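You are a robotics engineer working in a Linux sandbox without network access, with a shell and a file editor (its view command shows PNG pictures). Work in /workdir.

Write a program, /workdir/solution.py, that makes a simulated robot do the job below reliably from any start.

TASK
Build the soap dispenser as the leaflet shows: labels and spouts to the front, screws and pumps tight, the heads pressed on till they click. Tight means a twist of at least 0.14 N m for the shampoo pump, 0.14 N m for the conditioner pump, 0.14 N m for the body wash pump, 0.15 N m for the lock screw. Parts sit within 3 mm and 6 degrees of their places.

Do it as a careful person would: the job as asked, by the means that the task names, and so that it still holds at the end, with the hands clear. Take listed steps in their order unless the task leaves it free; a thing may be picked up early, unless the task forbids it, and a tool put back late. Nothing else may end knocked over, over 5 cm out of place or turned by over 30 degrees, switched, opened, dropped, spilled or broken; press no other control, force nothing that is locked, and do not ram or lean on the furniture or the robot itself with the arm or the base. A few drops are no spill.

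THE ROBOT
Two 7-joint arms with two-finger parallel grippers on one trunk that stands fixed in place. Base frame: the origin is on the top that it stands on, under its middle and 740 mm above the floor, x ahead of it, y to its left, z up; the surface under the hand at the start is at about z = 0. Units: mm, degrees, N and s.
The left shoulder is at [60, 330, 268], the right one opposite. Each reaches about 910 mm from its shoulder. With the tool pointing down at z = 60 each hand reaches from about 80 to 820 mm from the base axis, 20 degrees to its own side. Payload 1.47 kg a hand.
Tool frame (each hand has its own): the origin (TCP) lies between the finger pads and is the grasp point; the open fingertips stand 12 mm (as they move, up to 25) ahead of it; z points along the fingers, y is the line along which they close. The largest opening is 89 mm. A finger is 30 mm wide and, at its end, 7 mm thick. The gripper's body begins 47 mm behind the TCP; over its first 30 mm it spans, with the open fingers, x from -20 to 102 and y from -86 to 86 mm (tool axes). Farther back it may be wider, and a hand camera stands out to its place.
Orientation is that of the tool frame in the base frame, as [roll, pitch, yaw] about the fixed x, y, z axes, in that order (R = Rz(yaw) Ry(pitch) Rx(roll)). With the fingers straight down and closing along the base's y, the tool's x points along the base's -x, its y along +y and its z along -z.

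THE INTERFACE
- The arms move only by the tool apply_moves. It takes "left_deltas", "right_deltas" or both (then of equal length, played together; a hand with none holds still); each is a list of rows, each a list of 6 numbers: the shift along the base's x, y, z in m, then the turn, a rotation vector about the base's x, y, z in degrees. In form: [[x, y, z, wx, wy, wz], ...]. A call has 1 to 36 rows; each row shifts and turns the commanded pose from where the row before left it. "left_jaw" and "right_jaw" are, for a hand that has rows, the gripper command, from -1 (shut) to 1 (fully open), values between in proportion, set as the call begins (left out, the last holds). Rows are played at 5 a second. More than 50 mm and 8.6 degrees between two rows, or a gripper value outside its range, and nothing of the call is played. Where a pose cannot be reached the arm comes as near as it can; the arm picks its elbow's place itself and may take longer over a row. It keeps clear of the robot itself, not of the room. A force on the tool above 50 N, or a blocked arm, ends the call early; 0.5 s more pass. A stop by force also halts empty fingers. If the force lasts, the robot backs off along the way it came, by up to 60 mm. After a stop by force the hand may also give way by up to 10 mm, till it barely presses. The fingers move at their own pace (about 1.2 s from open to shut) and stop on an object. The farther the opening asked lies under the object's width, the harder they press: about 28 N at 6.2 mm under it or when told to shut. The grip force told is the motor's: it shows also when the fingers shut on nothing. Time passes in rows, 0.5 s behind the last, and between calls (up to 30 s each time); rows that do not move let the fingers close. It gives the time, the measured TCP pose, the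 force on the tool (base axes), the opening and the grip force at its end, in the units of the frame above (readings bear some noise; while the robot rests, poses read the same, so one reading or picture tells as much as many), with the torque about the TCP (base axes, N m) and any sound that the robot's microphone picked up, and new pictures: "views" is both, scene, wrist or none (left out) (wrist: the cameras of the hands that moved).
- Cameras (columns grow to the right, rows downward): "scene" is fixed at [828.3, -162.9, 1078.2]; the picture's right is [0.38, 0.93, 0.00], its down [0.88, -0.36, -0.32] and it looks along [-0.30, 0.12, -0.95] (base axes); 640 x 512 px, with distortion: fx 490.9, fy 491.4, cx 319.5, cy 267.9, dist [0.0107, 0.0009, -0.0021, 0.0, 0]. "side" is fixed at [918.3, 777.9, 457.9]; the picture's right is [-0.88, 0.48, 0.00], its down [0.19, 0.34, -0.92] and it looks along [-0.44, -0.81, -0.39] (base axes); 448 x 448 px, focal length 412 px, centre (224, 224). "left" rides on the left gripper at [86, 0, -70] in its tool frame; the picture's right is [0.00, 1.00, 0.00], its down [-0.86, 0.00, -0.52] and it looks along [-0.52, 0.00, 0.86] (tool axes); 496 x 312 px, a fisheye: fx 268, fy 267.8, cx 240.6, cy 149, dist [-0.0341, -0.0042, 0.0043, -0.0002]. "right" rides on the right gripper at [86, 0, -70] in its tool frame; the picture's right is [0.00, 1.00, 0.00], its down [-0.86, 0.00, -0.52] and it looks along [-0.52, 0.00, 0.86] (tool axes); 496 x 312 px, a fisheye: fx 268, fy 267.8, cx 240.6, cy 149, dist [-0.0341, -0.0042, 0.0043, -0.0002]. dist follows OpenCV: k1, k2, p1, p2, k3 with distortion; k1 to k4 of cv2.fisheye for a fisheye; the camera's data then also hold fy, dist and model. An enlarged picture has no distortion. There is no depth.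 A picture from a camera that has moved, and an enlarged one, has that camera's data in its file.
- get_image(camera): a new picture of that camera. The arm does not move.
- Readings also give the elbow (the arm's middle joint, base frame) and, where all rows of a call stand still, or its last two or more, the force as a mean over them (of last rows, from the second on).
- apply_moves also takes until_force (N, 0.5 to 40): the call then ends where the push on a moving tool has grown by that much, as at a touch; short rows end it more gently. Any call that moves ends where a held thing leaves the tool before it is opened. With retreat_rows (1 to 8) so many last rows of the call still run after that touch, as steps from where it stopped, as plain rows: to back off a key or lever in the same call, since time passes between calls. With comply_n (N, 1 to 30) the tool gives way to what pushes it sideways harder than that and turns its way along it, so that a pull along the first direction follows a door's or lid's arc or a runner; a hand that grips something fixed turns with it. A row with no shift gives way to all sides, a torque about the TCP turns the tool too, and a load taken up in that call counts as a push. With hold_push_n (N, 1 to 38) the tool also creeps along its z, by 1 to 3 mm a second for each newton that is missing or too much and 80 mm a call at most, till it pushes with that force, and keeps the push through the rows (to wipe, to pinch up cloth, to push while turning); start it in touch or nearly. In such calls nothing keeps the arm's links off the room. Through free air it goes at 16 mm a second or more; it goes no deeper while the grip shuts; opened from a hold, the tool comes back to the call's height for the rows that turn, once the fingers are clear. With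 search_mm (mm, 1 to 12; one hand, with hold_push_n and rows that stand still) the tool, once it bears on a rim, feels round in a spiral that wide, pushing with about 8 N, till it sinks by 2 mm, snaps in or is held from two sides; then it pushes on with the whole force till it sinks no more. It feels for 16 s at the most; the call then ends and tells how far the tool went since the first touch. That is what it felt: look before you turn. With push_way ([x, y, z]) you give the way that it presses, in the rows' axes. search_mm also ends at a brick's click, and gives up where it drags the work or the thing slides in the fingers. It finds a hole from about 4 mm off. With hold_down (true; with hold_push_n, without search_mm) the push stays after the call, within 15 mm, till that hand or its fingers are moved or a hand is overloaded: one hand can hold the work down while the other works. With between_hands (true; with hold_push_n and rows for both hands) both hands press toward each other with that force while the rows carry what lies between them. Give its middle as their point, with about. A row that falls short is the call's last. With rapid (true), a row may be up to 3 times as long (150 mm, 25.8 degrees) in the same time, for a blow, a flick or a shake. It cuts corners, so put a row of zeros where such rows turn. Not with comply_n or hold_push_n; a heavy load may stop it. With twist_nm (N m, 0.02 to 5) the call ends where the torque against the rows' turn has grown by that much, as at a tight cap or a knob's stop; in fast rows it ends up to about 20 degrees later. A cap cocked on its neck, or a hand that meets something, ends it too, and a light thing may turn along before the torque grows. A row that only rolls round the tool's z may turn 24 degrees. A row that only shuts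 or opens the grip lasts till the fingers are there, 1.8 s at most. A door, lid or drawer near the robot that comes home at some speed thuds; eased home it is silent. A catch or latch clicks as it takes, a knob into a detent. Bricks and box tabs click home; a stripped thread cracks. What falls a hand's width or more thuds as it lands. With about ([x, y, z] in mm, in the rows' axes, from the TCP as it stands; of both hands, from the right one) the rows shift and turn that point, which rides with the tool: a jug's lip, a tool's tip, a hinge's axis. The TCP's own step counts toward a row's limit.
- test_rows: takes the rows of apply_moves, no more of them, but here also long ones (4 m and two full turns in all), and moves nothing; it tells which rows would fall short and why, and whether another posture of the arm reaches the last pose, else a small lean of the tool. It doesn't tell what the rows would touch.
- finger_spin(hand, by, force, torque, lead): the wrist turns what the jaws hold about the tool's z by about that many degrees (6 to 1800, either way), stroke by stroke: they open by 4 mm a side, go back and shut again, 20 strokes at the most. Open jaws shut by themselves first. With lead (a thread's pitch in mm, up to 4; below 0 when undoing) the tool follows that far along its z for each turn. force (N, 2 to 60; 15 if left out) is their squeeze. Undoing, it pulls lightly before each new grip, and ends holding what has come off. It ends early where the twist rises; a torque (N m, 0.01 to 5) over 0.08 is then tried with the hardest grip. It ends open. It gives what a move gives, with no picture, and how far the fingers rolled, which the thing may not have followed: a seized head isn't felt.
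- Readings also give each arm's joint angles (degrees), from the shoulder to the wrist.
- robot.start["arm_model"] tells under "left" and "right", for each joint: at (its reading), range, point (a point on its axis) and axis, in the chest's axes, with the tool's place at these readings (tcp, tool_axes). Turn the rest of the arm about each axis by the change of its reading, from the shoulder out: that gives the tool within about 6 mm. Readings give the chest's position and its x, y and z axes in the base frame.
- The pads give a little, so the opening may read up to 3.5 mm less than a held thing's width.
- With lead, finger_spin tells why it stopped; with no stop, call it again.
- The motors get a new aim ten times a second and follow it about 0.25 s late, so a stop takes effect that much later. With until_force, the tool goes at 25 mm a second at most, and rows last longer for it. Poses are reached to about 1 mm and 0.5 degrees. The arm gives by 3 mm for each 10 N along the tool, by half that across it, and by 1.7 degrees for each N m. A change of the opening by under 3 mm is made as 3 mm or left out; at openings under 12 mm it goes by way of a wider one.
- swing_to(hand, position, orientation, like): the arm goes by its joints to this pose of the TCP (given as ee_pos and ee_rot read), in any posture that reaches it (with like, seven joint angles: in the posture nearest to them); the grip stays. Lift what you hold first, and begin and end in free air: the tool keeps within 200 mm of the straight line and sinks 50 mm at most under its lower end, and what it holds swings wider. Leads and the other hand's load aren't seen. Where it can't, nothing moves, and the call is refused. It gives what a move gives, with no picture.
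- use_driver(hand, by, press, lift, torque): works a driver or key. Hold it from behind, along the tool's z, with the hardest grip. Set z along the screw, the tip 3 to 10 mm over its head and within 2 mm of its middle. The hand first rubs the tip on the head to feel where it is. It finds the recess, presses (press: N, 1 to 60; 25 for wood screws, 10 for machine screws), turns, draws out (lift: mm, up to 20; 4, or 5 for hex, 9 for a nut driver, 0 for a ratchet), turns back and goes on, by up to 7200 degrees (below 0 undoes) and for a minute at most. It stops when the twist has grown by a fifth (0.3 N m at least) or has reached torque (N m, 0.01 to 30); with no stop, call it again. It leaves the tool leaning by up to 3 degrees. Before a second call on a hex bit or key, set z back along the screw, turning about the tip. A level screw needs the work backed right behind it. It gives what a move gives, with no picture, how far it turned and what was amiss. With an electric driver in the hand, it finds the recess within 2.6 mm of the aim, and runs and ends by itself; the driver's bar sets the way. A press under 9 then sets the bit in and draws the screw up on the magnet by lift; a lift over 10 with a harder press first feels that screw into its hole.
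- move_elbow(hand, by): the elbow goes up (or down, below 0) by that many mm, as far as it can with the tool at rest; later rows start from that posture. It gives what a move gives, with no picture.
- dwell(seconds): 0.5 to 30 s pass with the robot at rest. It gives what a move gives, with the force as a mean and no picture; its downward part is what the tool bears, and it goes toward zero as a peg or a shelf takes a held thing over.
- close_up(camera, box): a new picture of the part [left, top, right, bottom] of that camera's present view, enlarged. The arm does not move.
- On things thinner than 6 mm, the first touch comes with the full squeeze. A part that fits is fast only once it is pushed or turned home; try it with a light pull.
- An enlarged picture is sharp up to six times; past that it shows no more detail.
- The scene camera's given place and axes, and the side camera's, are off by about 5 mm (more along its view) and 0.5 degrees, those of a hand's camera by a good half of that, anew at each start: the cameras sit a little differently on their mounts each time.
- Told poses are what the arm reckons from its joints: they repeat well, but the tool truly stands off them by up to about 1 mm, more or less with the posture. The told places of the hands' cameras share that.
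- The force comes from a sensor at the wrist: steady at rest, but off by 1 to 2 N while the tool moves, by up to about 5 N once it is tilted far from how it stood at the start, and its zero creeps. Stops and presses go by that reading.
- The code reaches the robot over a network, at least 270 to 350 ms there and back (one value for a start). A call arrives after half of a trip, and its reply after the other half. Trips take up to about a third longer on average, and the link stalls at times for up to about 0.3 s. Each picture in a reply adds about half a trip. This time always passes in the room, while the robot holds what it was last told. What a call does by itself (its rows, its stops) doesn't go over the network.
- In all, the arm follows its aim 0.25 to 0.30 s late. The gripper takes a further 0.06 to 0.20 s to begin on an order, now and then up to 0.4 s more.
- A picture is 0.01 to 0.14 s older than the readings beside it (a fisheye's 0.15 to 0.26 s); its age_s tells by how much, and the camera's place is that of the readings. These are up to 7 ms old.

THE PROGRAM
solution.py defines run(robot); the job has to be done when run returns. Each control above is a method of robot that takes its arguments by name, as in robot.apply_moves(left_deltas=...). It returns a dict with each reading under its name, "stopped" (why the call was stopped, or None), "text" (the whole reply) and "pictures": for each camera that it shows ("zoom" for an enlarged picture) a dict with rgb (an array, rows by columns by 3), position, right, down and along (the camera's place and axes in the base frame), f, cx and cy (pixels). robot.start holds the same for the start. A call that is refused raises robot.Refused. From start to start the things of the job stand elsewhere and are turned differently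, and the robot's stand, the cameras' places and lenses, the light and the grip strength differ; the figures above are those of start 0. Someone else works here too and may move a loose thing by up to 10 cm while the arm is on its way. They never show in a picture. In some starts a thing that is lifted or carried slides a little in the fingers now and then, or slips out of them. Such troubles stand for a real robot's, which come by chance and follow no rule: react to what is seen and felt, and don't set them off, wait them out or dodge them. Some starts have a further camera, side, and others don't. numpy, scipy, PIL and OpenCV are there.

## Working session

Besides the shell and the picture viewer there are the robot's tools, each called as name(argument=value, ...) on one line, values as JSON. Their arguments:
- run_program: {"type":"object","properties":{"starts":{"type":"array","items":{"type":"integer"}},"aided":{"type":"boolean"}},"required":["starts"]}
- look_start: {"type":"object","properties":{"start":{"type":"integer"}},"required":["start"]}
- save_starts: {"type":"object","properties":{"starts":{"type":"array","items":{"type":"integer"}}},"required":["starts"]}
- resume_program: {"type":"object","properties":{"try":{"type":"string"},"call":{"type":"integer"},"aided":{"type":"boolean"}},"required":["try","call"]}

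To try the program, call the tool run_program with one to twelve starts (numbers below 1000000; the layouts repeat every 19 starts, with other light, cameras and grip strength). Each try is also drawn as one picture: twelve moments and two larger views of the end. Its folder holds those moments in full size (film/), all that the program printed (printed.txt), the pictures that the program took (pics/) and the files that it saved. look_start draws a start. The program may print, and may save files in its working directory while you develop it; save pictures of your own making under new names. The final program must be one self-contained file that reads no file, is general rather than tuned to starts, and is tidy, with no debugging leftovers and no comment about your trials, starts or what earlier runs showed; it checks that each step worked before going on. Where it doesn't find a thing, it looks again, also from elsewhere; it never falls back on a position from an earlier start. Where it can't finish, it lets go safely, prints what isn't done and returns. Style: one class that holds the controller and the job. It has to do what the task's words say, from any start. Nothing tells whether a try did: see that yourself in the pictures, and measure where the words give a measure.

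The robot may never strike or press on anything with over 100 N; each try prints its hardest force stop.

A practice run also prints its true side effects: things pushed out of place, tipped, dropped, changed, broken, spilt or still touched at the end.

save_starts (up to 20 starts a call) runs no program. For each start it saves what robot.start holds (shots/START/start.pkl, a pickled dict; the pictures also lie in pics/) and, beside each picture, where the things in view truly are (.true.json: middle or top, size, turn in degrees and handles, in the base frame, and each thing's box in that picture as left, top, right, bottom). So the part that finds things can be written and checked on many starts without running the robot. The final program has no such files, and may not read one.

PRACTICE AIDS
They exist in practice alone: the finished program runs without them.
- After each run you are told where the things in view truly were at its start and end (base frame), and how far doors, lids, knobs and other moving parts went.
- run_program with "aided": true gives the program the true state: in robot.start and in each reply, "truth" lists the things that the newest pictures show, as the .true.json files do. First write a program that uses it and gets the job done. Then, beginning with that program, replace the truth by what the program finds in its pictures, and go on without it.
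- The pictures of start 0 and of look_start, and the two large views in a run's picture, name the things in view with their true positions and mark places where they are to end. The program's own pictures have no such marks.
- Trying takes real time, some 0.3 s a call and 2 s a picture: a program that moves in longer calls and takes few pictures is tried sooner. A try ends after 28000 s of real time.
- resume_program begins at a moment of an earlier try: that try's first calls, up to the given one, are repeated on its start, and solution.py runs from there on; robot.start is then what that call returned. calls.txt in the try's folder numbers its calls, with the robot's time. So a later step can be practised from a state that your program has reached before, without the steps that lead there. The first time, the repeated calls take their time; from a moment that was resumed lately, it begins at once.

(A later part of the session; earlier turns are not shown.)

run_program(starts=[184,187,188,189,190,191,193,194,195,200,201,202], aided=true)

```text
start 184: the program ran to its end; ended at 1866 s after 665 calls; force stops 0; side effects: none; picture: runs/022_start184/film.png
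truly, at the start (base frame, mm): dispenser stand middle [551.0, 50.0, 58.0], turned -37.0 degrees; shampoo flask middle [443.0, -185.0, 67.0], turned 95.0 degrees; body wash flask middle [451.0, -270.0, 67.0], turned 95.0 degrees; conditioner flask middle [459.0, -355.0, 67.0], turned 95.0 degrees; drip grid middle [579.0, 325.0, 16.0], turned 90.0 degrees; bottle yoke middle [545.0, -261.0, 17.0], turned 95.0 degrees; drip pan middle [620.0, -254.0, 11.0], turned 95.0 degrees; shampoo pump middle [420.0, 365.0, 81.0], turned 90.0 degrees; body wash pump middle [420.0, 309.0, 81.0], turned 90.0 degrees; conditioner pump middle [420.0, 421.0, 81.0], turned 90.0 degrees; shampoo pump head middle [513.0, 400.0, 13.0], turned 90.0 degrees; conditioner pump head middle [525.0, 261.0, 13.0], turned 26.0 degrees; lock screw middle [633.0, 407.0, 16.0], turned 90.0 degrees; body wash pump head middle [513.0, 340.0, 13.0], turned 90.0 degrees; lock screw middle [633.0, 363.0, 16.0], turned 90.0 degrees; soap dispenser leaflet middle [264.0, 69.0, 133.0], turned 91.0 degrees
truly, at the end (base frame, mm): dispenser stand middle [551.0, 50.0, 58.0], turned -37.0 degrees; shampoo flask middle [513.0, 102.0, 73.0], turned -37.0 degrees; body wash flask middle [612.0, 28.0, 73.0], turned -37.0 degrees; conditioner flask middle [562.0, 65.0, 73.0], turned -37.0 degrees; drip grid middle [531.0, 21.0, 26.0], turned 143.0 degrees; bottle yoke middle [563.0, 65.0, 118.0], turned -37.0 degrees; drip pan middle [531.0, 22.0, 17.0], turned -37.0 degrees; shampoo pump middle [513.0, 102.0, 88.0], turned 53.0 degrees; body wash pump middle [612.0, 28.0, 88.0], turned 42.0 degrees; conditioner pump middle [562.0, 65.0, 88.0], turned 53.0 degrees; shampoo pump head middle [503.0, 88.0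, 157.0], turned -34.0 degrees; conditioner pump head middle [552.0, 51.0, 157.0], turned -35.0 degrees; lock screw middle [646.0, 4.0, 115.0], turned -85.0 degrees; body wash pump head middle [602.0, 14.0, 157.0], turned -37.0 degrees; lock screw middle [479.0, 128.0, 115.0], turned 32.0 degrees; guest towel middle [306.0, 585.0, 24.0], its own corners [[423.0, 545.0, 7.0], [407.0, 649.0, 7.0], [199.0, 649.0, 25.0], [181.0, 525.0, 49.0]], 26% lying open
The dispenser is built.

start 187: the program ran to its end; ended at 1844 s after 618 calls; force stops 0; side effects: none; picture: runs/022_start187/film.png
truly, at the start (base frame, mm): dispenser stand middle [536.0, 51.0, 58.0], turned -105.0 degrees; shampoo flask middle [432.0, -193.0, 67.0], turned 93.0 degrees; body wash flask middle [436.0, -278.0, 67.0], turned 93.0 degrees; conditioner flask middle [440.0, -363.0, 67.0], turned 93.0 degrees; drip grid middle [579.0, 325.0, 16.0], turned 90.0 degrees; bottle yoke middle [531.0, -273.0, 17.0], turned 93.0 degrees; drip pan middle [606.0, -270.0, 11.0], turned 93.0 degrees; shampoo pump middle [420.0, 365.0, 81.0], turned 90.0 degrees; body wash pump middle [420.0, 309.0, 81.0], turned 90.0 degrees; conditioner pump middle [420.0, 421.0, 81.0], turned 90.0 degrees; shampoo pump head middle [513.0, 400.0, 13.0], turned 90.0 degrees; conditioner pump head middle [513.0, 280.0, 13.0], turned 90.0 degrees; lock screw middle [633.0, 407.0, 16.0], turned 90.0 degrees; body wash pump head middle [504.0, 340.0, 13.0], turned 165.0 degrees; lock screw middle [633.0, 363.0, 16.0], turned 90.0 degrees; soap dispenser leaflet middle [260.0, 50.0, 133.0], turned 90.0 degrees
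truly, at the end (base frame, mm): dispenser stand middle [535.0, 51.0, 58.0], turned -105.0 degrees; shampoo flask middle [571.0, 105.0, 73.0], turned -105.0 degrees; body wash flask middle [538.0, -14.0, 73.0], turned -105.0 degrees; conditioner flask middle [554.0, 45.0, 73.0], turned -105.0 degrees; drip grid middle [502.0, 58.0, 26.0], turned 75.0 degrees; bottle yoke middle [554.0, 45.0, 118.0], turned 75.0 degrees; drip pan middle [502.0, 59.0, 17.0], turned 75.0 degrees; shampoo pump middle [571.0, 105.0, 88.0], turned 76.0 degrees; body wash pump middle [538.0, -14.0, 88.0], turned 45.0 degrees; conditioner pump middle [554.0, 45.0, 88.0], turned 45.0 degrees; shampoo pump head middle [554.0, 110.0, 157.0], turned -106.0 degrees; conditioner pump head middle [537.0, 50.0, 157.0], turned -105.0 degrees; lock screw middle [527.0, -55.0, 115.0], turned 25.0 degrees; body wash pump head middle [521.0, -9.0, 157.0], turned -105.0 degrees; lock screw middle [582.0, 146.0, 115.0], turned 54.0 degrees; guest towel middle [306.0, 585.0, 24.0], its own corners [[423.0, 545.0, 7.0], [407.0, 649.0, 7.0], [199.0, 649.0, 25.0], [181.0, 525.0, 49.0]], 26% lying open
The dispenser is built.

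start 188: the program ran to its end; ended at 2127 s after 763 calls; force stops 0; side effects: none; picture: runs/022_start188/film.png
truly, at the start (base frame, mm): dispenser stand middle [537.0, 77.0, 58.0], turned -111.0 degrees; shampoo flask middle [450.0, -144.0, 67.0], turned 90.0 degrees; body wash flask middle [450.0, -229.0, 67.0], turned 90.0 degrees; conditioner flask middle [449.0, -314.0, 67.0], turned 90.0 degrees; drip grid middle [582.0, 355.0, 16.0], turned 87.0 degrees; bottle yoke middle [545.0, -229.0, 17.0], turned 90.0 degrees; drip pan middle [620.0, -230.0, 11.0], turned 90.0 degrees; shampoo pump middle [426.0, 404.0, 81.0], turned 87.0 degrees; body wash pump middle [422.0, 348.0, 81.0], turned 87.0 degrees; conditioner pump middle [429.0, 460.0, 81.0], turned 87.0 degrees; shampoo pump head middle [533.0, 428.0, 13.0], turned 143.0 degrees; conditioner pump head middle [513.0, 314.0, 13.0], turned 87.0 degrees; body wash pump head middle [517.0, 374.0, 13.0], turned 87.0 degrees; soap dispenser leaflet middle [263.0, 39.0, 133.0], turned 92.0 degrees; pump tray middle [530.0, 398.0, 58.0], turned 87.0 degrees; bottle tray middle [530.0, -229.0, 7.0], turned 90.0 degrees
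truly, at the end (base frame, mm): dispenser stand middle [536.0, 77.0, 58.0], turned -112.0 degrees; shampoo flask middle [578.0, 127.0, 73.0], turned -111.0 degrees; body wash flask middle [532.0, 12.0, 73.0], turned -112.0 degrees; conditioner flask middle [555.0, 70.0, 73.0], turned -111.0 degrees; drip grid middle [506.0, 89.0, 26.0], turned -112.0 degrees; bottle yoke middle [555.0, 70.0, 118.0], turned 69.0 degrees; drip pan middle [505.0, 90.0, 17.0], turned 68.0 degrees; shampoo pump middle [578.0, 127.0, 88.0], turned 67.0 degrees; body wash pump middle [532.0, 12.0, 88.0], turned 65.0 degrees; conditioner pump middle [555.0, 70.0, 88.0], turned 32.0 degrees; shampoo pump head middle [562.0, 133.0, 158.0], turned -111.0 degrees; conditioner pump head middle [539.0, 76.0, 157.0], turned -113.0 degrees; lock screw middle [516.0, -27.0, 115.0], turned -15.0 degrees; body wash pump head middle [515.0, 19.0, 157.0], turned -111.0 degrees; lock screw middle [594.0, 166.0, 115.0], turned 48.0 degrees; guest towel middle [306.0, 635.0, 24.0], its own corners [[423.0, 595.0, 7.0], [407.0, 699.0, 7.0], [199.0, 699.0, 25.0], [181.0, 575.0, 49.0]], 26% lying open
the drip grid: the grid slipped out of the fingers
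tightening the screws: the key does not turn the first screw tight
The dispenser is built.

start 189: the program ran to its end; ended at 2152 s after 752 calls; force stops 0; side effects: disp wash head is still touched; picture: runs/022_start189/film.png
truly, at the start (base frame, mm): dispenser stand middle [558.0, -124.0, 58.0], turned 32.0 degrees; shampoo flask middle [445.0, -330.0, 67.0], turned 90.0 degrees; body wash flask middle [445.0, -415.0, 67.0], turned 90.0 degrees; conditioner flask middle [445.0, -500.0, 67.0], turned 90.0 degrees; drip grid middle [586.0, 171.0, 16.0], turned 93.0 degrees; bottle yoke middle [540.0, -415.0, 17.0], turned 90.0 degrees; drip pan middle [615.0, -415.0, 11.0], turned 90.0 degrees; shampoo pump middle [425.0, 203.0, 81.0], turned 93.0 degrees; body wash pump middle [428.0, 147.0, 81.0], turned 93.0 degrees; conditioner pump middle [423.0, 259.0, 81.0], turned 93.0 degrees; shampoo pump head middle [516.0, 243.0, 13.0], turned 93.0 degrees; conditioner pump head middle [522.0, 123.0, 13.0], turned 93.0 degrees; lock screw middle [636.0, 256.0, 16.0], turned 93.0 degrees; body wash pump head middle [519.0, 183.0, 13.0], turned 93.0 degrees; lock screw middle [656.0, 214.0, 8.0], turned -143.0 degrees; soap dispenser leaflet middle [254.0, -171.0, 133.0], turned 92.0 degrees
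truly, at the end (base frame, mm): dispenser stand middle [558.0, -123.0, 58.0], turned 31.0 degrees; shampoo flask middle [495.0, -138.0, 73.0], turned 31.0 degrees; body wash flask middle [601.0, -74.0, 73.0], turned 33.0 degrees; conditioner flask middle [547.0, -107.0, 73.0], turned 31.0 degrees; drip grid middle [577.0, -151.0, 26.0], turned 31.0 degrees; bottle yoke middle [548.0, -106.0, 118.0], turned -149.0 degrees; drip pan middle [576.0, -152.0, 17.0], turned -149.0 degrees; shampoo pump middle [495.0, -138.0, 88.0], turned 64.0 degrees; body wash pump middle [601.0, -74.0, 88.0], turned 66.0 degrees; conditioner pump middle [547.0, -107.0, 88.0], turned 65.0 degrees; shampoo pump head middle [504.0, -153.0, 157.0], turned 33.0 degrees; conditioner pump head middle [556.0, -121.0, 157.0], turned 31.0 degrees; lock screw middle [637.0, -52.0, 115.0], turned -50.0 degrees; body wash pump head middle [609.0, -88.0, 180.0], turned 31.0 degrees; lock screw middle [459.0, -161.0, 115.0], turned -21.0 degrees; guest towel middle [306.0, 435.0, 24.0], its own corners [[423.0, 395.0, 7.0], [407.0, 499.0, 7.0], [199.0, 499.0, 25.0], [181.0, 375.0, 49.0]], 26% lying open
time up

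start 190: the program ran to its end; ended at 1883 s after 665 calls; force stops 2, the hardest at 50 N; side effects: none; picture: runs/022_start190/film.png
truly, at the start (base frame, mm): dispenser stand middle [496.0, 10.0, 58.0], turned 102.0 degrees; shampoo flask middle [408.0, -251.0, 67.0], turned 83.0 degrees; body wash flask middle [397.0, -335.0, 67.0], turned 83.0 degrees; conditioner flask middle [386.0, -419.0, 67.0], turned 83.0 degrees; drip grid middle [553.0, 265.0, 16.0], turned 93.0 degrees; bottle yoke middle [491.0, -347.0, 17.0], turned 83.0 degrees; drip pan middle [566.0, -357.0, 11.0], turned 83.0 degrees; shampoo pump middle [392.0, 298.0, 81.0], turned 93.0 degrees; body wash pump middle [395.0, 242.0, 81.0], turned 93.0 degrees; conditioner pump middle [390.0, 354.0, 81.0], turned 93.0 degrees; shampoo pump head middle [474.0, 366.0, 13.0], turned -175.0 degrees; conditioner pump head middle [488.0, 217.0, 13.0], turned 93.0 degrees; lock screw middle [603.0, 349.0, 16.0], turned 93.0 degrees; body wash pump head middle [486.0, 277.0, 13.0], turned 93.0 degrees; lock screw middle [605.0, 305.0, 16.0], turned 93.0 degrees; pump tray middle [497.0, 302.0, 58.0], turned 93.0 degrees
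truly, at the end (base frame, mm): dispenser stand middle [496.0, 10.0, 58.0], turned 102.0 degrees; shampoo flask middle [490.0, -55.0, 73.0], turned 103.0 degrees; body wash flask middle [464.0, 66.0, 73.0], turned 102.0 degrees; conditioner flask middle [477.0, 5.0, 73.0], turned 102.0 degrees; drip grid middle [529.0, 15.0, 26.0], turned 102.0 degrees; bottle yoke middle [477.0, 5.0, 118.0], turned 103.0 degrees; drip pan middle [529.0, 16.0, 17.0], turned 102.0 degrees; shampoo pump middle [490.0, -55.0, 88.0], turned 46.0 degrees; body wash pump middle [464.0, 66.0, 88.0], turned 75.0 degrees; conditioner pump middle [477.0, 5.0, 88.0], turned 45.0 degrees; shampoo pump head middle [507.0, -51.0, 157.0], turned 103.0 degrees; conditioner pump head middle [494.0, 9.0, 157.0], turned 103.0 degrees; lock screw middle [455.0, 107.0, 115.0], turned 144.0 degrees; body wash pump head middle [481.0, 70.0, 157.0], turned 103.0 degrees; lock screw middle [499.0, -96.0, 115.0], turned 22.0 degrees; guest towel middle [256.0, 535.0, 24.0], its own corners [[373.0, 495.0, 7.0], [357.0, 599.0, 7.0], [149.0, 599.0, 25.0], [131.0, 475.0, 49.0]], 26% lying open
the orange head: the left hand was stopped: stopped in row 9 (left hand): the force on the tool passed its limit at 50 N (the readings are from after the stop); the commanded pose is now the measured one
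the orange head: the left hand was stopped: stopped in row 16 (left hand): the force on the tool passed its limit at 50 N (the readings are from after the stop); the commanded pose is now the measured one
The dispenser is built.

start 191: the program ran to its end; ended at 1836 s after 644 calls; force stops 0; side effects: none; picture: runs/022_start191/film.png
truly, at the start (base frame, mm): dispenser stand middle [492.0, 5.0, 58.0], turned 111.0 degrees; shampoo flask middle [398.0, -224.0, 67.0], turned 89.0 degrees; body wash flask middle [398.0, -309.0, 67.0], turned 89.0 degrees; conditioner flask middle [397.0, -394.0, 67.0], turned 89.0 degrees; drip grid middle [551.0, 257.0, 16.0], turned 88.0 degrees; bottle yoke middle [493.0, -310.0, 17.0], turned 89.0 degrees; drip pan middle [568.0, -311.0, 11.0], turned 89.0 degrees; shampoo pump middle [394.0, 303.0, 81.0], turned 88.0 degrees; body wash pump middle [392.0, 247.0, 81.0], turned 88.0 degrees; conditioner pump middle [396.0, 359.0, 81.0], turned 88.0 degrees; shampoo pump head middle [488.0, 334.0, 13.0], turned 88.0 degrees; conditioner pump head middle [483.0, 214.0, 13.0], turned 88.0 degrees; lock screw middle [608.0, 337.0, 16.0], turned 88.0 degrees; body wash pump head middle [485.0, 274.0, 13.0], turned 88.0 degrees; lock screw middle [607.0, 293.0, 16.0], turned 88.0 degrees; soap dispenser leaflet middle [205.0, -39.0, 133.0], turned 86.0 degrees
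truly, at the end (base frame, mm): dispenser stand middle [492.0, 5.0, 58.0], turned 111.0 degrees; shampoo flask middle [495.0, -60.0, 73.0], turned 111.0 degrees; body wash flask middle [450.0, 56.0, 73.0], turned 112.0 degrees; conditioner flask middle [473.0, -2.0, 73.0], turned 112.0 degrees; drip grid middle [523.0, 16.0, 26.0], turned 111.0 degrees; bottle yoke middle [472.0, -2.0, 118.0], turned 111.0 degrees; drip pan middle [523.0, 17.0, 17.0], turned 111.0 degrees; shampoo pump middle [495.0, -60.0, 88.0], turned 50.0 degrees; body wash pump middle [450.0, 56.0, 88.0], turned 44.0 degrees; conditioner pump middle [473.0, -2.0, 88.0], turned 49.0 degrees; shampoo pump head middle [511.0, -54.0, 158.0], turned 111.0 degrees; conditioner pump head middle [489.0, 4.0, 157.0], turned 111.0 degrees; lock screw middle [511.0, -99.0, 115.0], turned -116.0 degrees; body wash pump head middle [467.0, 62.0, 157.0], turned 111.0 degrees; lock screw middle [435.0, 95.0, 115.0], turned 32.0 degrees; guest towel middle [256.0, 535.0, 24.0], its own corners [[373.0, 495.0, 7.0], [357.0, 599.0, 7.0], [149.0, 599.0, 25.0], [131.0, 475.0, 49.0]], 26% lying open
the yoke: the yoke slipped out of the fingers
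The dispenser is built.

start 193: the program ran to its end; ended at 1978 s after 704 calls; force stops 0; side effects: none; picture: runs/022_start193/film.png
truly, at the start (base frame, mm): dispenser stand middle [449.0, 70.0, 58.0], turned 9.0 degrees; shampoo flask middle [387.0, -220.0, 67.0], turned 90.0 degrees; body wash flask middle [387.0, -305.0, 67.0], turned 90.0 degrees; conditioner flask middle [387.0, -390.0, 67.0], turned 90.0 degrees; drip grid middle [537.0, 269.0, 16.0], turned 89.0 degrees; bottle yoke middle [482.0, -305.0, 17.0], turned 90.0 degrees; drip pan middle [557.0, -305.0, 11.0], turned 90.0 degrees; shampoo pump middle [379.0, 311.0, 81.0], turned 89.0 degrees; body wash pump middle [378.0, 255.0, 81.0], turned 89.0 degrees; conditioner pump middle [380.0, 367.0, 81.0], turned 89.0 degrees; shampoo pump head middle [472.0, 345.0, 13.0], turned 89.0 degrees; conditioner pump head middle [470.0, 225.0, 13.0], turned 89.0 degrees; lock screw middle [592.0, 350.0, 16.0], turned 89.0 degrees; body wash pump head middle [471.0, 285.0, 13.0], turned 89.0 degrees; lock screw middle [643.0, 336.0, 4.0], turned 127.0 degrees; soap dispenser leaflet middle [210.0, 0.0, 133.0], turned 90.0 degrees
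truly, at the end (base frame, mm): dispenser stand middle [449.0, 71.0, 58.0], turned 9.0 degrees; shampoo flask middle [384.0, 81.0, 73.0], turned 9.0 degrees; body wash flask middle [507.0, 99.0, 73.0], turned 9.0 degrees; conditioner flask middle [446.0, 90.0, 73.0], turned 9.0 degrees; drip grid middle [453.0, 38.0, 26.0], turned -171.0 degrees; bottle yoke middle [446.0, 90.0, 118.0], turned 8.0 degrees; drip pan middle [454.0, 38.0, 17.0], turned 9.0 degrees; shampoo pump middle [384.0, 81.0, 88.0], turned 38.0 degrees; body wash pump middle [507.0, 99.0, 88.0], turned 69.0 degrees; conditioner pump middle [446.0, 90.0, 88.0], turned 67.0 degrees; shampoo pump head middle [387.0, 63.0, 157.0], turned 8.0 degrees; conditioner pump head middle [448.0, 73.0, 157.0], turned 8.0 degrees; lock screw middle [549.0, 106.0, 115.0], turned 20.0 degrees; body wash pump head middle [510.0, 82.0, 157.0], turned 9.0 degrees; lock screw middle [343.0, 75.0, 115.0], turned 137.0 degrees; guest towel middle [256.0, 535.0, 24.0], its own corners [[373.0, 495.0, 7.0], [357.0, 599.0, 7.0], [149.0, 599.0, 25.0], [131.0, 475.0, 49.0]], 26% lying open
The dispenser is built.

start 194: the program ran to its end; ended at 1788 s after 637 calls; force stops 0; side effects: none; picture: runs/022_start194/film.png
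truly, at the start (base frame, mm): dispenser stand middle [460.0, 23.0, 58.0], turned 22.0 degrees; shampoo flask middle [386.0, -178.0, 67.0], turned 94.0 degrees; body wash flask middle [392.0, -263.0, 67.0], turned 94.0 degrees; conditioner flask middle [398.0, -348.0, 67.0], turned 94.0 degrees; drip grid middle [533.0, 318.0, 16.0], turned 88.0 degrees; bottle yoke middle [486.0, -256.0, 17.0], turned 94.0 degrees; drip pan middle [561.0, -251.0, 11.0], turned 94.0 degrees; shampoo pump middle [375.0, 363.0, 81.0], turned 88.0 degrees; body wash pump middle [373.0, 307.0, 81.0], turned 88.0 degrees; conditioner pump middle [377.0, 419.0, 81.0], turned 88.0 degrees; shampoo pump head middle [469.0, 395.0, 13.0], turned 88.0 degrees; conditioner pump head middle [465.0, 275.0, 13.0], turned 88.0 degrees; lock screw middle [589.0, 398.0, 16.0], turned 88.0 degrees; body wash pump head middle [467.0, 335.0, 13.0], turned 88.0 degrees; lock screw middle [588.0, 354.0, 16.0], turned 88.0 degrees; soap dispenser leaflet middle [203.0, 41.0, 133.0], turned 90.0 degrees
truly, at the end (base frame, mm): dispenser stand middle [460.0, 23.0, 58.0], turned 22.0 degrees; shampoo flask middle [395.0, 19.0, 73.0], turned 22.0 degrees; body wash flask middle [510.0, 65.0, 73.0], turned 22.0 degrees; conditioner flask middle [453.0, 42.0, 73.0], turned 22.0 degrees; drip grid middle [473.0, -8.0, 26.0], turned 22.0 degrees; bottle yoke middle [454.0, 41.0, 118.0], turned 22.0 degrees; drip pan middle [473.0, -8.0, 17.0], turned 22.0 degrees; shampoo pump middle [395.0, 19.0, 88.0], turned 50.0 degrees; body wash pump middle [510.0, 65.0, 88.0], turned 50.0 degrees; conditioner pump middle [453.0, 42.0, 88.0], turned 20.0 degrees; shampoo pump head middle [402.0, 3.0, 157.0], turned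 22.0 degrees; conditioner pump head middle [459.0, 26.0, 157.0], turned 22.0 degrees; lock screw middle [549.0, 80.0, 115.0], turned -57.0 degrees; body wash pump head middle [517.0, 48.0, 157.0], turned 22.0 degrees; lock screw middle [356.0, 3.0, 115.0], turned 34.0 degrees; guest towel middle [256.0, 585.0, 24.0], its own corners [[373.0, 545.0, 7.0], [357.0, 649.0, 7.0], [149.0, 649.0, 25.0], [131.0, 525.0, 49.0]], 26% lying open
The dispenser is built.

start 195: the program ran to its end; ended at 2151 s after 906 calls; force stops 0; side effects: disp screw1 is still touched; picture: runs/022_start195/film.png
truly, at the start (base frame, mm): dispenser stand middle [478.0, -14.0, 58.0], turned -83.0 degrees; shampoo flask middle [405.0, -233.0, 67.0], turned 83.0 degrees; body wash flask middle [394.0, -318.0, 67.0], turned 83.0 degrees; conditioner flask middle [383.0, -402.0, 67.0], turned 83.0 degrees; drip grid middle [542.0, 254.0, 16.0], turned 86.0 degrees; bottle yoke middle [489.0, -330.0, 17.0], turned 83.0 degrees; drip pan middle [563.0, -340.0, 11.0], turned 83.0 degrees; shampoo pump middle [387.0, 306.0, 81.0], turned 86.0 degrees; body wash pump middle [382.0, 250.0, 81.0], turned 86.0 degrees; conditioner pump middle [391.0, 362.0, 81.0], turned 86.0 degrees; shampoo pump head middle [482.0, 334.0, 13.0], turned 86.0 degrees; conditioner pump head middle [472.0, 214.0, 13.0], turned 86.0 degrees; lock screw middle [602.0, 331.0, 16.0], turned 86.0 degrees; body wash pump head middle [477.0, 274.0, 13.0], turned 86.0 degrees; lock screw middle [599.0, 287.0, 16.0], turned 86.0 degrees; bottle tray middle [474.0, -328.0, 7.0], turned 83.0 degrees
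truly, at the end (base frame, mm): dispenser stand middle [478.0, -14.0, 58.0], turned -83.0 degrees; shampoo flask middle [491.0, 50.0, 73.0], turned -83.0 degrees; body wash flask middle [505.0, -74.0, 73.0], turned -83.0 degrees; conditioner flask middle [499.0, -12.0, 73.0], turned -84.0 degrees; drip grid middle [444.0, -19.0, 26.0], turned 96.0 degrees; bottle yoke middle [490.0, -169.0, 3.0], turned 173.0 degrees; drip pan middle [444.0, -19.0, 17.0], turned 96.0 degrees; shampoo pump middle [386.0, 306.0, 81.0], turned 85.0 degrees; body wash pump middle [382.0, 250.0, 81.0], turned 85.0 degrees; conditioner pump middle [391.0, 362.0, 81.0], turned 85.0 degrees; shampoo pump head middle [481.0, 334.0, 13.0], turned 85.0 degrees; conditioner pump head middle [472.0, 214.0, 13.0], turned 85.0 degrees; lock screw middle [602.0, 331.0, 16.0], turned 90.0 degrees; body wash pump head middle [477.0, 274.0, 13.0], turned 85.0 degrees; lock screw middle [592.0, -181.0, 14.0], turned 52.0 degrees; bottle tray middle [473.0, -329.0, 7.0], turned 82.0 degrees
the yoke: the yoke slipped out of the fingers
the yoke: the yoke slipped out of the fingers
the yoke: there is no way to grip the yoke
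the yoke: there is no way to grip the yoke
the yoke: there is no way to grip the yoke
the yoke: there is no way to grip the yoke
GIVEN UP the yoke
the first screw: the first screw does not go into its place
the first screw: the first screw does not go into its place
the first screw: the first screw does not go into its place
the second screw: the second screw does not go into its place
the second screw: the second screw does not go into its place
the second screw: the second screw does not go into its place
the first screw: the first screw does not go into its place
the first screw: the first screw does not go into its place
the first screw: the first screw does not go into its place
GIVEN UP the first screw
the second screw: the second screw does not go into its place
time up

start 200: the program ran to its end; ended at 1820 s after 608 calls; force stops 0; side effects: none; picture: runs/022_start200/film.png
truly, at the start (base frame, mm): dispenser stand middle [557.0, -82.0, 58.0], turned -82.0 degrees; shampoo flask middle [449.0, -331.0, 67.0], turned 93.0 degrees; body wash flask middle [452.0, -416.0, 67.0], turned 93.0 degrees; conditioner flask middle [456.0, -501.0, 67.0], turned 93.0 degrees; drip grid middle [578.0, 171.0, 16.0], turned 91.0 degrees; bottle yoke middle [547.0, -411.0, 17.0], turned 93.0 degrees; drip pan middle [622.0, -408.0, 11.0], turned 93.0 degrees; shampoo pump middle [419.0, 209.0, 81.0], turned 91.0 degrees; body wash pump middle [419.0, 153.0, 81.0], turned 91.0 degrees; conditioner pump middle [418.0, 265.0, 81.0], turned 91.0 degrees; shampoo pump head middle [511.0, 245.0, 13.0], turned 91.0 degrees; conditioner pump head middle [512.0, 125.0, 13.0], turned 91.0 degrees; lock screw middle [645.0, 251.0, 16.0], turned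 -171.0 degrees; body wash pump head middle [511.0, 185.0, 13.0], turned 91.0 degrees; lock screw middle [632.0, 209.0, 16.0], turned 91.0 degrees; soap dispenser leaflet middle [255.0, -68.0, 133.0], turned 91.0 degrees
truly, at the end (base frame, mm): dispenser stand middle [556.0, -81.0, 58.0], turned -82.0 degrees; shampoo flask middle [567.0, -17.0, 73.0], turned -82.0 degrees; body wash flask middle [584.0, -140.0, 73.0], turned -82.0 degrees; conditioner flask middle [576.0, -78.0, 73.0], turned -82.0 degrees; drip grid middle [523.0, -87.0, 26.0], turned 98.0 degrees; bottle yoke middle [576.0, -78.0, 118.0], turned -82.0 degrees; drip pan middle [522.0, -87.0, 17.0], turned -82.0 degrees; shampoo pump middle [567.0, -17.0, 88.0], turned 68.0 degrees; body wash pump middle [584.0, -140.0, 88.0], turned 39.0 degrees; conditioner pump middle [576.0, -78.0, 88.0], turned 40.0 degrees; shampoo pump head middle [550.0, -20.0, 157.0], turned -83.0 degrees; conditioner pump head middle [559.0, -81.0, 157.0], turned -82.0 degrees; lock screw middle [590.0, -182.0, 115.0], turned 16.0 degrees; body wash pump head middle [567.0, -142.0, 157.0], turned -83.0 degrees; lock screw middle [562.0, 24.0, 115.0], turned 46.0 degrees; guest towel middle [306.0, 435.0, 24.0], its own corners [[423.0, 395.0, 7.0], [407.0, 499.0, 7.0], [199.0, 499.0, 25.0], [181.0, 375.0, 49.0]], 26% lying open
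The dispenser is built.

start 201: the program ran to its end; ended at 2006 s after 744 calls; force stops 0; side effects: none; picture: runs/022_start201/film.png
truly, at the start (base frame, mm): dispenser stand middle [539.0, 96.0, 58.0], turned -17.0 degrees; shampoo flask middle [445.0, -180.0, 67.0], turned 90.0 degrees; body wash flask middle [445.0, -265.0, 67.0], turned 90.0 degrees; conditioner flask middle [445.0, -350.0, 67.0], turned 90.0 degrees; drip grid middle [587.0, 320.0, 16.0], turned 92.0 degrees; bottle yoke middle [540.0, -265.0, 17.0], turned 90.0 degrees; drip pan middle [615.0, -265.0, 11.0], turned 90.0 degrees; shampoo pump middle [427.0, 355.0, 81.0], turned 92.0 degrees; body wash pump middle [429.0, 299.0, 81.0], turned 92.0 degrees; conditioner pump middle [425.0, 411.0, 81.0], turned 92.0 degrees; shampoo pump head middle [518.0, 393.0, 13.0], turned 92.0 degrees; conditioner pump head middle [522.0, 273.0, 13.0], turned 92.0 degrees; lock screw middle [639.0, 404.0, 16.0], turned 92.0 degrees; body wash pump head middle [520.0, 333.0, 13.0], turned 92.0 degrees; lock screw middle [655.0, 348.0, 16.0], turned -95.0 degrees; soap dispenser leaflet middle [262.0, 128.0, 133.0], turned 93.0 degrees
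truly, at the end (base frame, mm): dispenser stand middle [539.0, 96.0, 58.0], turned -17.0 degrees; shampoo flask middle [485.0, 134.0, 73.0], turned -16.0 degrees; body wash flask middle [603.0, 97.0, 73.0], turned -17.0 degrees; conditioner flask middle [544.0, 116.0, 73.0], turned -16.0 degrees; drip grid middle [530.0, 64.0, 26.0], turned 163.0 degrees; bottle yoke middle [544.0, 115.0, 118.0], turned -17.0 degrees; drip pan middle [530.0, 64.0, 17.0], turned -17.0 degrees; shampoo pump middle [485.0, 134.0, 88.0], turned 76.0 degrees; body wash pump middle [603.0, 97.0, 88.0], turned 75.0 degrees; conditioner pump middle [544.0, 116.0, 88.0], turned 76.0 degrees; shampoo pump head middle [480.0, 117.0, 157.0], turned -17.0 degrees; conditioner pump head middle [539.0, 99.0, 157.0], turned -17.0 degrees; lock screw middle [644.0, 86.0, 115.0], turned -37.0 degrees; body wash pump head middle [598.0, 80.0, 157.0], turned -17.0 degrees; lock screw middle [445.0, 146.0, 115.0], turned -127.0 degrees; guest towel middle [306.0, 585.0, 24.0], its own corners [[423.0, 545.0, 7.0], [407.0, 649.0, 7.0], [199.0, 649.0, 25.0], [181.0, 525.0, 49.0]], 26% lying open
The dispenser is built.

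start 202: the program ran to its end; ended at 1730 s after 595 calls; force stops 0; side effects: none; picture: runs/022_start202/film.png
truly, at the start (base frame, mm): dispenser stand middle [528.0, 6.0, 58.0], turned -34.0 degrees; shampoo flask middle [446.0, -232.0, 67.0], turned 92.0 degrees; body wash flask middle [449.0, -317.0, 67.0], turned 92.0 degrees; conditioner flask middle [453.0, -402.0, 67.0], turned 92.0 degrees; drip grid middle [587.0, 257.0, 16.0], turned 89.0 degrees; bottle yoke middle [544.0, -313.0, 17.0], turned 92.0 degrees; drip pan middle [619.0, -310.0, 11.0], turned 92.0 degrees; shampoo pump middle [429.0, 301.0, 81.0], turned 89.0 degrees; body wash pump middle [428.0, 245.0, 81.0], turned 89.0 degrees; conditioner pump middle [430.0, 357.0, 81.0], turned 89.0 degrees; shampoo pump head middle [522.0, 334.0, 13.0], turned 89.0 degrees; conditioner pump head middle [519.0, 214.0, 13.0], turned 89.0 degrees; lock screw middle [657.0, 332.0, 16.0], turned -177.0 degrees; body wash pump head middle [521.0, 274.0, 13.0], turned 89.0 degrees; lock screw middle [642.0, 294.0, 16.0], turned 89.0 degrees; soap dispenser leaflet middle [259.0, 23.0, 133.0], turned 94.0 degrees
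truly, at the end (base frame, mm): dispenser stand middle [528.0, 7.0, 58.0], turned -34.0 degrees; shampoo flask middle [487.0, 58.0, 73.0], turned -34.0 degrees; body wash flask middle [591.0, -12.0, 73.0], turned -33.0 degrees; conditioner flask middle [538.0, 23.0, 73.0], turned -33.0 degrees; drip grid middle [510.0, -22.0, 26.0], turned 146.0 degrees; bottle yoke middle [539.0, 24.0, 118.0], turned 146.0 degrees; drip pan middle [510.0, -22.0, 17.0], turned 146.0 degrees; shampoo pump middle [487.0, 58.0, 88.0], turned 55.0 degrees; body wash pump middle [591.0, -12.0, 88.0], turned 55.0 degrees; conditioner pump middle [538.0, 23.0, 88.0], turned 56.0 degrees; shampoo pump head middle [477.0, 43.0, 157.0], turned -33.0 degrees; conditioner pump head middle [529.0, 8.0, 157.0], turned -33.0 degrees; lock screw middle [625.0, -34.0, 115.0], turned 70.0 degrees; body wash pump head middle [581.0, -26.0, 157.0], turned -33.0 degrees; lock screw middle [452.0, 81.0, 115.0], turned 34.0 degrees; guest towel middle [306.0, 535.0, 24.0], its own corners [[423.0, 495.0, 7.0], [407.0, 599.0, 7.0], [199.0, 599.0, 25.0], [181.0, 475.0, 49.0]], 26% lying open
The dispenser is built.
```

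```bash
cd /workdir
cat lq.sh lg.sh; grep -n "STEP\|FAILED\|PLAN\|TRUE bottle yoke" runs/022_start195/log.txt | sed -n 10,50p | cut -c1-170
```

```text
#!/bin/bash
# short log
./lg.sh $1 $2 ${3:-0} ${4:-99999} 400 | grep -v "CHECKPOINT" | sed -E "s/ T \[[^]]*\]//; s/ J \[[^]]*\]//; s/'until_force'/uf/; s/ [0-9.]+s$//; s/stopped in row/STOP/" | cut -c1-${5:-170}
#!/bin/bash
# ./lg.sh RUN START [from call] [to call] [width]
awk -v a=${3:-0} -v b=${4:-99999} '{n=$1; gsub(/\[/,"",n); if ($1 ~ /^\[/) c=n+0; if (c>=a && c<=b) print}' runs/$1_start$2/log.txt | sed -E "s/ +/ /g; s/\[ /[/g; s/ \]/]/g; s/'(left|right)_jaw': (-?[0-9]\.[0-9]{1,2})[0-9]*/jaw \2/; s/'hand': '[a-z]*',? ?//; s/^\[([0-9]+) [0-9]+\]/\1/" | cut -c1-${5:-260}
205:[112 1896] STEP the blue flask t346
209:[114 1915] PLAN blue flask right w46 take 0.6 lean 0 wound -99 cost 0.1 
245:[132 2148] STEP the yoke t398
246:[132 2148] PLAN yoke right w40 take 0.3 lean 0 wound 83 cost 0.1 
253:[139 2199]       TRUE bottle yoke [489.0, -330.0, 38.0] 83.0 tilt 0
255:[140 2211]       TRUE bottle yoke [471.0, -290.0, 11.0] 115.0 tilt 2
258:[140 2211] FAILED the yoke the yoke slipped out of the fingers
276:[148 2314] PLAN yoke right w40 take 0.1 lean 0 wound -70 cost 0.1 
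285:[158 2474] PLAN yoke right w40 take 0.1 lean 2 wound -70 cost 0.1 
291:[164 2524]       TRUE bottle yoke [470.0, -290.0, 11.0] 115.0 tilt 2
293:[165 2532]       TRUE bottle yoke [471.0, -290.0, 32.0] 115.0 tilt 2
295:[166 2548]       TRUE bottle yoke [480.0, -188.0, 15.0] 174.0 tilt 1
298:[166 2548] FAILED the yoke the yoke slipped out of the fingers
299:[167 2551]       TRUE bottle yoke [482.0, -169.0, 9.0] 173.0 tilt 18
317:[174 2685] PLAN yoke left w40 take inf lean 0 wound -137 cost 0.0 
318:[174 2685] FAILED the yoke there is no way to grip the yoke
321:[176 2755] STEP the yoke t545
334:[179 2882] PLAN yoke left w40 take inf lean 0 wound -137 cost 0.0 
335:[179 2882] FAILED the yoke there is no way to grip the yoke
350:[184 3102] PLAN yoke left w40 take inf lean 0 wound -137 cost 0.0 
351:[184 3102] FAILED the yoke there is no way to grip the yoke
366:[189 3266] PLAN yoke left w40 take inf lean 0 wound -137 cost 0.0 
367:[189 3266] FAILED the yoke there is no way to grip the yoke
371:[191 3352] STEP the first screw t646
388:[207 3542] PLAN first screw left w9.8 take 0.3 lean 12 wound 61 cost 0.6 
411:[220 3692]       TRUE bottle yoke [481.0, -169.0, 9.0] 172.0 tilt 18
424:[225 3740]       TRUE bottle yoke [481.0, -168.0, 9.0] 173.0 tilt 18
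441:[232 3796]       TRUE bottle yoke [481.0, -169.0, 9.0] 172.0 tilt 18
445:[233 3803]       TRUE bottle yoke [481.0, -168.0, 9.0] 173.0 tilt 18
457:[239 3854]       TRUE bottle yoke [480.0, -167.0, 9.0] 173.0 tilt 18
462:[241 3871]       TRUE bottle yoke [480.0, -168.0, 9.0] 172.0 tilt 18
468:[243 3887]       TRUE bottle yoke [481.0, -168.0, 9.0] 172.0 tilt 18
474:[245 3902]       TRUE bottle yoke [481.0, -169.0, 9.0] 172.0 tilt 17
482:[248 3925]       TRUE bottle yoke [482.0, -169.0, 9.0] 172.0 tilt 18
486:[249 3933]       TRUE bottle yoke [481.0, -167.0, 3.0] 173.0 tilt 0
489:[250 3941]       TRUE bottle yoke [480.0, -167.0, 3.0] 173.0 tilt 0
498:[253 3961]       TRUE bottle yoke [481.0, -167.0, 3.0] 173.0 tilt 0
505:[256 3983]       TRUE bottle yoke [481.0, -168.0, 3.0] 172.0 tilt 0
509:[257 3989]       TRUE bottle yoke [479.0, -167.0, 3.0] 173.0 tilt 0
515:[259 4001]       TRUE bottle yoke [480.0, -167.0, 3.0] 173.0 tilt 0
523:[262 4022]       TRUE bottle yoke [480.0, -168.0, 3.0] 172.0 tilt 0
```

```bash
cd /workdir && grep -n "STEP\|FAILED\|PLAN" runs/022_start190/log.txt | tail -14 | cut -c1-150
```

```text
761:[476 6778] PLAN green pump left w33 take 0.0 lean 0 wound -4 cost 0.0 
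813:[510 7501] STEP the blue pump t1432
814:[510 7502] PLAN blue pump left w33 take 0.0 lean 0 wound -15 cost 0.0 
877:[553 8325] STEP the orange head t1602
878:[553 8325] PLAN orange head left w22 take 1.0 lean 10 wound 109 cost 1.0 
885:[559 8382] PLAN orange head left w22 take 0.4 lean 0 wound 92 cost 0.3 
888:[560 8395] FAILED the orange head the left hand was stopped: stopped in row 9 (left hand): the force on the tool passed its limit at 50 N (the rea
901:[567 8482] PLAN orange head left w22 take 0.4 lean 0 wound 94 cost 0.3 
904:[568 8569] FAILED the orange head the left hand was stopped: stopped in row 16 (left hand): the force on the tool passed its limit at 50 N (the re
917:[575 8662] PLAN orange head left w22 take 0.2 lean 0 wound 76 cost 0.7 
997:[606 9191] STEP the green head t1767
998:[606 9191] PLAN green head left w22 take 0.0 lean 0 wound 18 cost 0.3 
1058:[633 9551] STEP the blue head t1820
1059:[633 9551] PLAN blue head left w22 take 0.0 lean 0 wound 10 cost 0.3 
```

```bash
cd /workdir && ./lg.sh 022 190 545 582 230
```

```text
545 l 9 {'until_force': 4.0} t1576 [464.3 65.6 154.2] y-34 l0.1 F [-1. -0.5 1.] T [0.06 -0.14 -0.02] gap 42.5 0.1 J [13, 8, 20, 121, -4, 52, 2] 
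546 l finger_spin {'by': 1150, 'lead': 0.2069288250925787, 'force': 60, 'torque': 0.24} t1590 [464.3 65.7 154.1] y-57 l0.0 F [-1.2 -0.5 1.3] T [0.06 -0.19 -0.02] gap 48.5 0.1 J [12, 8, 22, 121, -4, 52, -21] the twist at the w {'fi
546 TEXT fingers rolled: 11.0 / strokes: 2 / stopped: the twist at the wrist rose to the torque asked for
547 l 3 {jaw -0.03} t1592 [464.3 65.7 154.1] y-57 l0.0 F [-1.2 -0.4 1.2] T [0.04 -0.17 -0.02] gap 42.5 0.1 J [12, 8, 22, 121, -4, 52, -21] 
548 l 4 t1593 [463.9 65.9 198.8] y-57 l0.1 F [-1. -0.4 1.3] T [0.06 -0.17 -0.04] gap 42.5 0.0 J [12, 4, 22, 117, -2, 59, -22] 
549 l 10 {jaw -0.03} t1596 [463.8 65.6 198.6] y262 l0.0 F [-0.8 -0.7 1.2] T [0.1 -0.13 -0.02] gap 42.7 0.1 J [10, 4, 24, 117, -2, 59, -63] 
550 fit114 stand [496.51 8.88 0. 101.91 0.] d [0.14 -0.02 0. 0. 0. 0.22] score 0.65
552 l 12 {jaw -0.03} t1602 [463.6 65.6 199.5] y-33 l0.0 F [-1.1 0. 1.5] T [-0.02 -0.17 -0.02] gap 42.7 0.1 J [13, 4, 21, 117, -2, 59, 2] 
553 fit115 blue pump [463.67 65.74 18.46 -48.09 0.] d [0.02 0.27 -0.73 0. 0. 0.] score 0.85
553 left blue pump -0.0 True
553 STEP the orange head t1602
553 PLAN orange head left w22 take 1.0 lean 10 wound 109 cost 1.0 
554 l 24 {jaw -0.28} t1610 [474.7 339.8 71.7] y110 l10.0 F [-0.3 -0.3 1.2] T [-0.01 -0.07 -0.03] gap 31.7 0.2 J [-7, 8, 9, 136, -16, 42, 125] 
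555 fit116 orange head [476.05 347.92 4. 94.73 0.] d [-0.4 -4.8 0. 0. 0. -0.29] score 0.87
556 l 25 t1617 [497.6 337.1 95.5] y-52 l0.1 F [-1.1 -0.6 0.7] T [0.08 -0.16 -0.02] gap 31.7 0.1 J [-11, 6, 10, 134, -2, 40, -52] 
558 l 17 t1622 [494. 394.1 96.] y57 l0.2 F [-0.9 -0.4 1.5] T [0.05 -0.15 -0.01] gap 31.7 0.1 J [-8, 6, 0, 134, 0, 40, 49] 
559 examined [475.32 348.28 5.34 93.68 0.33] 0.85
559 fit117 examined [475.34 348.3 5.34 93.67 0.26] d [0.43 0.68 1.34 0. 0.26 -1.06] score 0.85
559 PLAN orange head left w22 take 0.4 lean 0 wound 92 cost 0.3 
560 l 9 {jaw -0.28} t1627 [475. 341.3 73.5] y94 l0.9 F [-1.7 -0.4 1.4] T [0.05 -0.26 -0.02] gap 31.7 0.1 J [-3, 6, 2, 139, 0, 36, 93] stopped in row 9 ( 
560 TEXT stops so far: 1, the hardest at 50 N / stopped in row 9 (left hand): the force on the tool passed its limit at 50 N (the readings are from after the stop); the commanded pose is now the measured one
560 FAILED the orange head the left hand was stopped: stopped in row 9 (left hand): the force on the tool passed its limit at 50 N (the readings are from after the stop); the commanded pose is now the measured one
562 r dwell {'seconds': 0.5} t1629 [330.1 -539.7 329.5] y-38 l0.4 F [0. -0.6 -0.5] T [0.1 0.02 0.] gap 42.5 0.1 J [-14, -28, -18, 126, -8, 82, 9] 
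562 TEXT stops so far: 1, the hardest at 50 N
563 l 5 {'until_force': 8} t1631 [474.7 341.4 98.9] y94 l0.8 F [-0.9 -0.6 0.8] T [0.08 -0.14 -0.03] gap 31.7 0.1 J [-3, 2, 2, 138, 0, 41, 92] 
564 l 15 t1635 [329.3 539.9 329.6] y38 l0.4 F [-1.2 -0.1 1.1] T [0. -0.18 -0.03] gap 31.7 0.2 J [-9, -30, -22, 126, -11, 82, 11] 
567 find stand [493.45 10.65 0. 102.87 0.] [0.67 0.66 0.4 0.36]
567 find pump tray [493.64 302.22 0. 92.79 0.] [0.81 0.81 0.5 0.34]
567 find flask tray [476.89 -345.45 0. 83.29 0.] [0.85 0.85 0.81 0.59]
567 find key [600.28 397.06 3.69 93.51 0.] [0.59 0.59 0.53 0.48]
567 find key [600.28 397.06 3.69 93.51 0.] [0.59 0.59 0.5 0.48]
567 find green head [468.09 215.81 4. 2.64 0.] [0.75 0.75 0.74 0.53]
567 find blue head [465.05 275.67 4. 2.36 0.] [0.76 0.76 0.67 0.62]
567 find orange head [471.7 347.2 5.34 94.99 0.] [0.79 0.78 0.4 0.37]
567 PLAN orange head left w22 take 0.4 lean 0 wound 94 cost 0.3 
568 l 16 {jaw -0.28} t1670 [471.2 337.5 75.4] y95 l0.7 F [-0.7 -0.7 1.3] T [0.1 -0.11 -0.02] gap 31.7 0.2 J [-5, 4, 4, 140, 0, 36, 94] stopped in row 16 
568 TEXT stops so far: 2, the hardest at 50 N / stopped in row 16 (left hand): the force on the tool passed its limit at 50 N (the readings are from after the stop); the commanded pose is now the measured one
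568 FAILED the orange head the left hand was stopped: stopped in row 16 (left hand): the force on the tool passed its limit at 50 N (the readings are from after the stop); the commanded pose is now the measured one
570 r dwell {'seconds': 0.5} t1672 [330.2 -539.6 329.5] y-38 l0.4 F [0.1 -0.8 -0.5] T [0.12 0.03 0.01] gap 42.5 0.1 J [-14, -28, -18, 126, -8, 82, 9] 
570 TEXT stops so far: 2, the hardest at 50 N
571 l 5 {'until_force': 8} t1674 [471.2 338.3 101.1] y95 l0.5 F [-1. -0.6 1.4] T [0.08 -0.15 -0.02] gap 31.7 0.0 J [-5, 1, 4, 139, 0, 41, 94] 
572 l 12 t1678 [329.9 539.8 330.3] y38 l0.3 F [-1.3 -0.2 1.4] T [0. -0.19 -0.02] gap 31.7 0.0 J [-10, -29, -21, 126, -10, 82, 10] 
575 find stand [493.44 10.67 0. 102.86 0.] [0.67 0.65 0.4 0.36]
575 find pump tray [493.63 302.22 0. 92.79 0.] [0.81 0.81 0.5 0.35]
575 find flask tray [476.86 -345.49 0. -96.71 0.] [0.85 0.85 0.83 0.59]
575 find key [600.37 396.99 4. 93.4 0.] [0.61 0.61 0.54 0.5]
575 find key [600.35 396.97 4. 93.37 0.] [0.61 0.61 0.52 0.49]
575 find green head [468.09 215.82 4. 2.61 0.] [0.75 0.75 0.75 0.51]
575 find blue head [465.03 275.66 4. 2.38 0.] [0.75 0.75 0.66 0.62]
575 find orange head [471.24 347.93 4. 94.83 0.] [0.79 0.79 0.46 0.38]
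575 PLAN orange head left w22 take 0.2 lean 0 wound 76 cost 0.7 
576 TRUE shampoo pump head [472.0, 366.0, 13.0] -175.0 tilt 0
576 TRUE conditioner pump head [488.0, 218.0, 13.0] 93.0 tilt 0
576 TRUE body wash pump head [485.0, 277.0, 13.0] 93.0 tilt 0
576 l 15 {jaw -0.28} t1713 [473.3 354. 71.6] y80 l0.4 F [1.5 -1.2 3.4] T [0.1 0.1 0.01] gap 31.7 0.1 J [-4, 5, 1, 140, -1, 35, 77] 
577 TRUE shampoo pump head [472.0, 367.0, 13.0] -175.0 tilt 0
577 TRUE conditioner pump head [487.0, 218.0, 13.0] 93.0 tilt 0
577 TRUE body wash pump head [484.0, 278.0, 13.0] 93.0 tilt 0
577 l 3 {jaw -0.28} t1714 [473.7 354.8 69.8] y80 l0.3 F [1.2 -1.5 4.7] T [0.12 0.14 0.05] gap 31.7 0.1 J [-5, 6, 1, 140, 0, 35, 77] 
578 fit118 orange head [473.57 347.97 4. 94.29 0.] d [-0.16 -2.32 0. 0. 0. -0.54] score 0.86
579 TRUE shampoo pump head [471.0, 367.0, 13.0] -175.0 tilt 0
579 l 2 t1716 [473.7 355.2 50.3] y79 l0.6 F [-1.2 -0.1 1.1] T [0. -0.18 -0.02] gap 31.7 0.0 J [-5, 8, 1, 141, 1, 30, 75] 
580 l 1 t1717 [473.8 355.3 52.2] y79 l0.4 F [-0.6 -0.2 1.1] T [0.02 -0.09 -0.04] gap 31.7 0.1 J [-4, 8, 1, 141, -1, 31, 76] 
581 l 5 {'until_force': 6} t1719 [474.3 355.1 36.3] y79 l0.4 F [-0.8 -0.4 1.3] T [0.05 -0.13 -0.03] gap 31.7 0.0 J [-4, 11, 1, 141, -1, 28, 76] 
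582 l 4 {'until_force': 3} t1721 [474.1 355.2 33.] y79 l0.4 F [-1. -0.2 1.4] T [0.02 -0.16 -0.03] gap 31.7 0.1 J [-4, 11, 1, 141, -1, 28, 76] 
```

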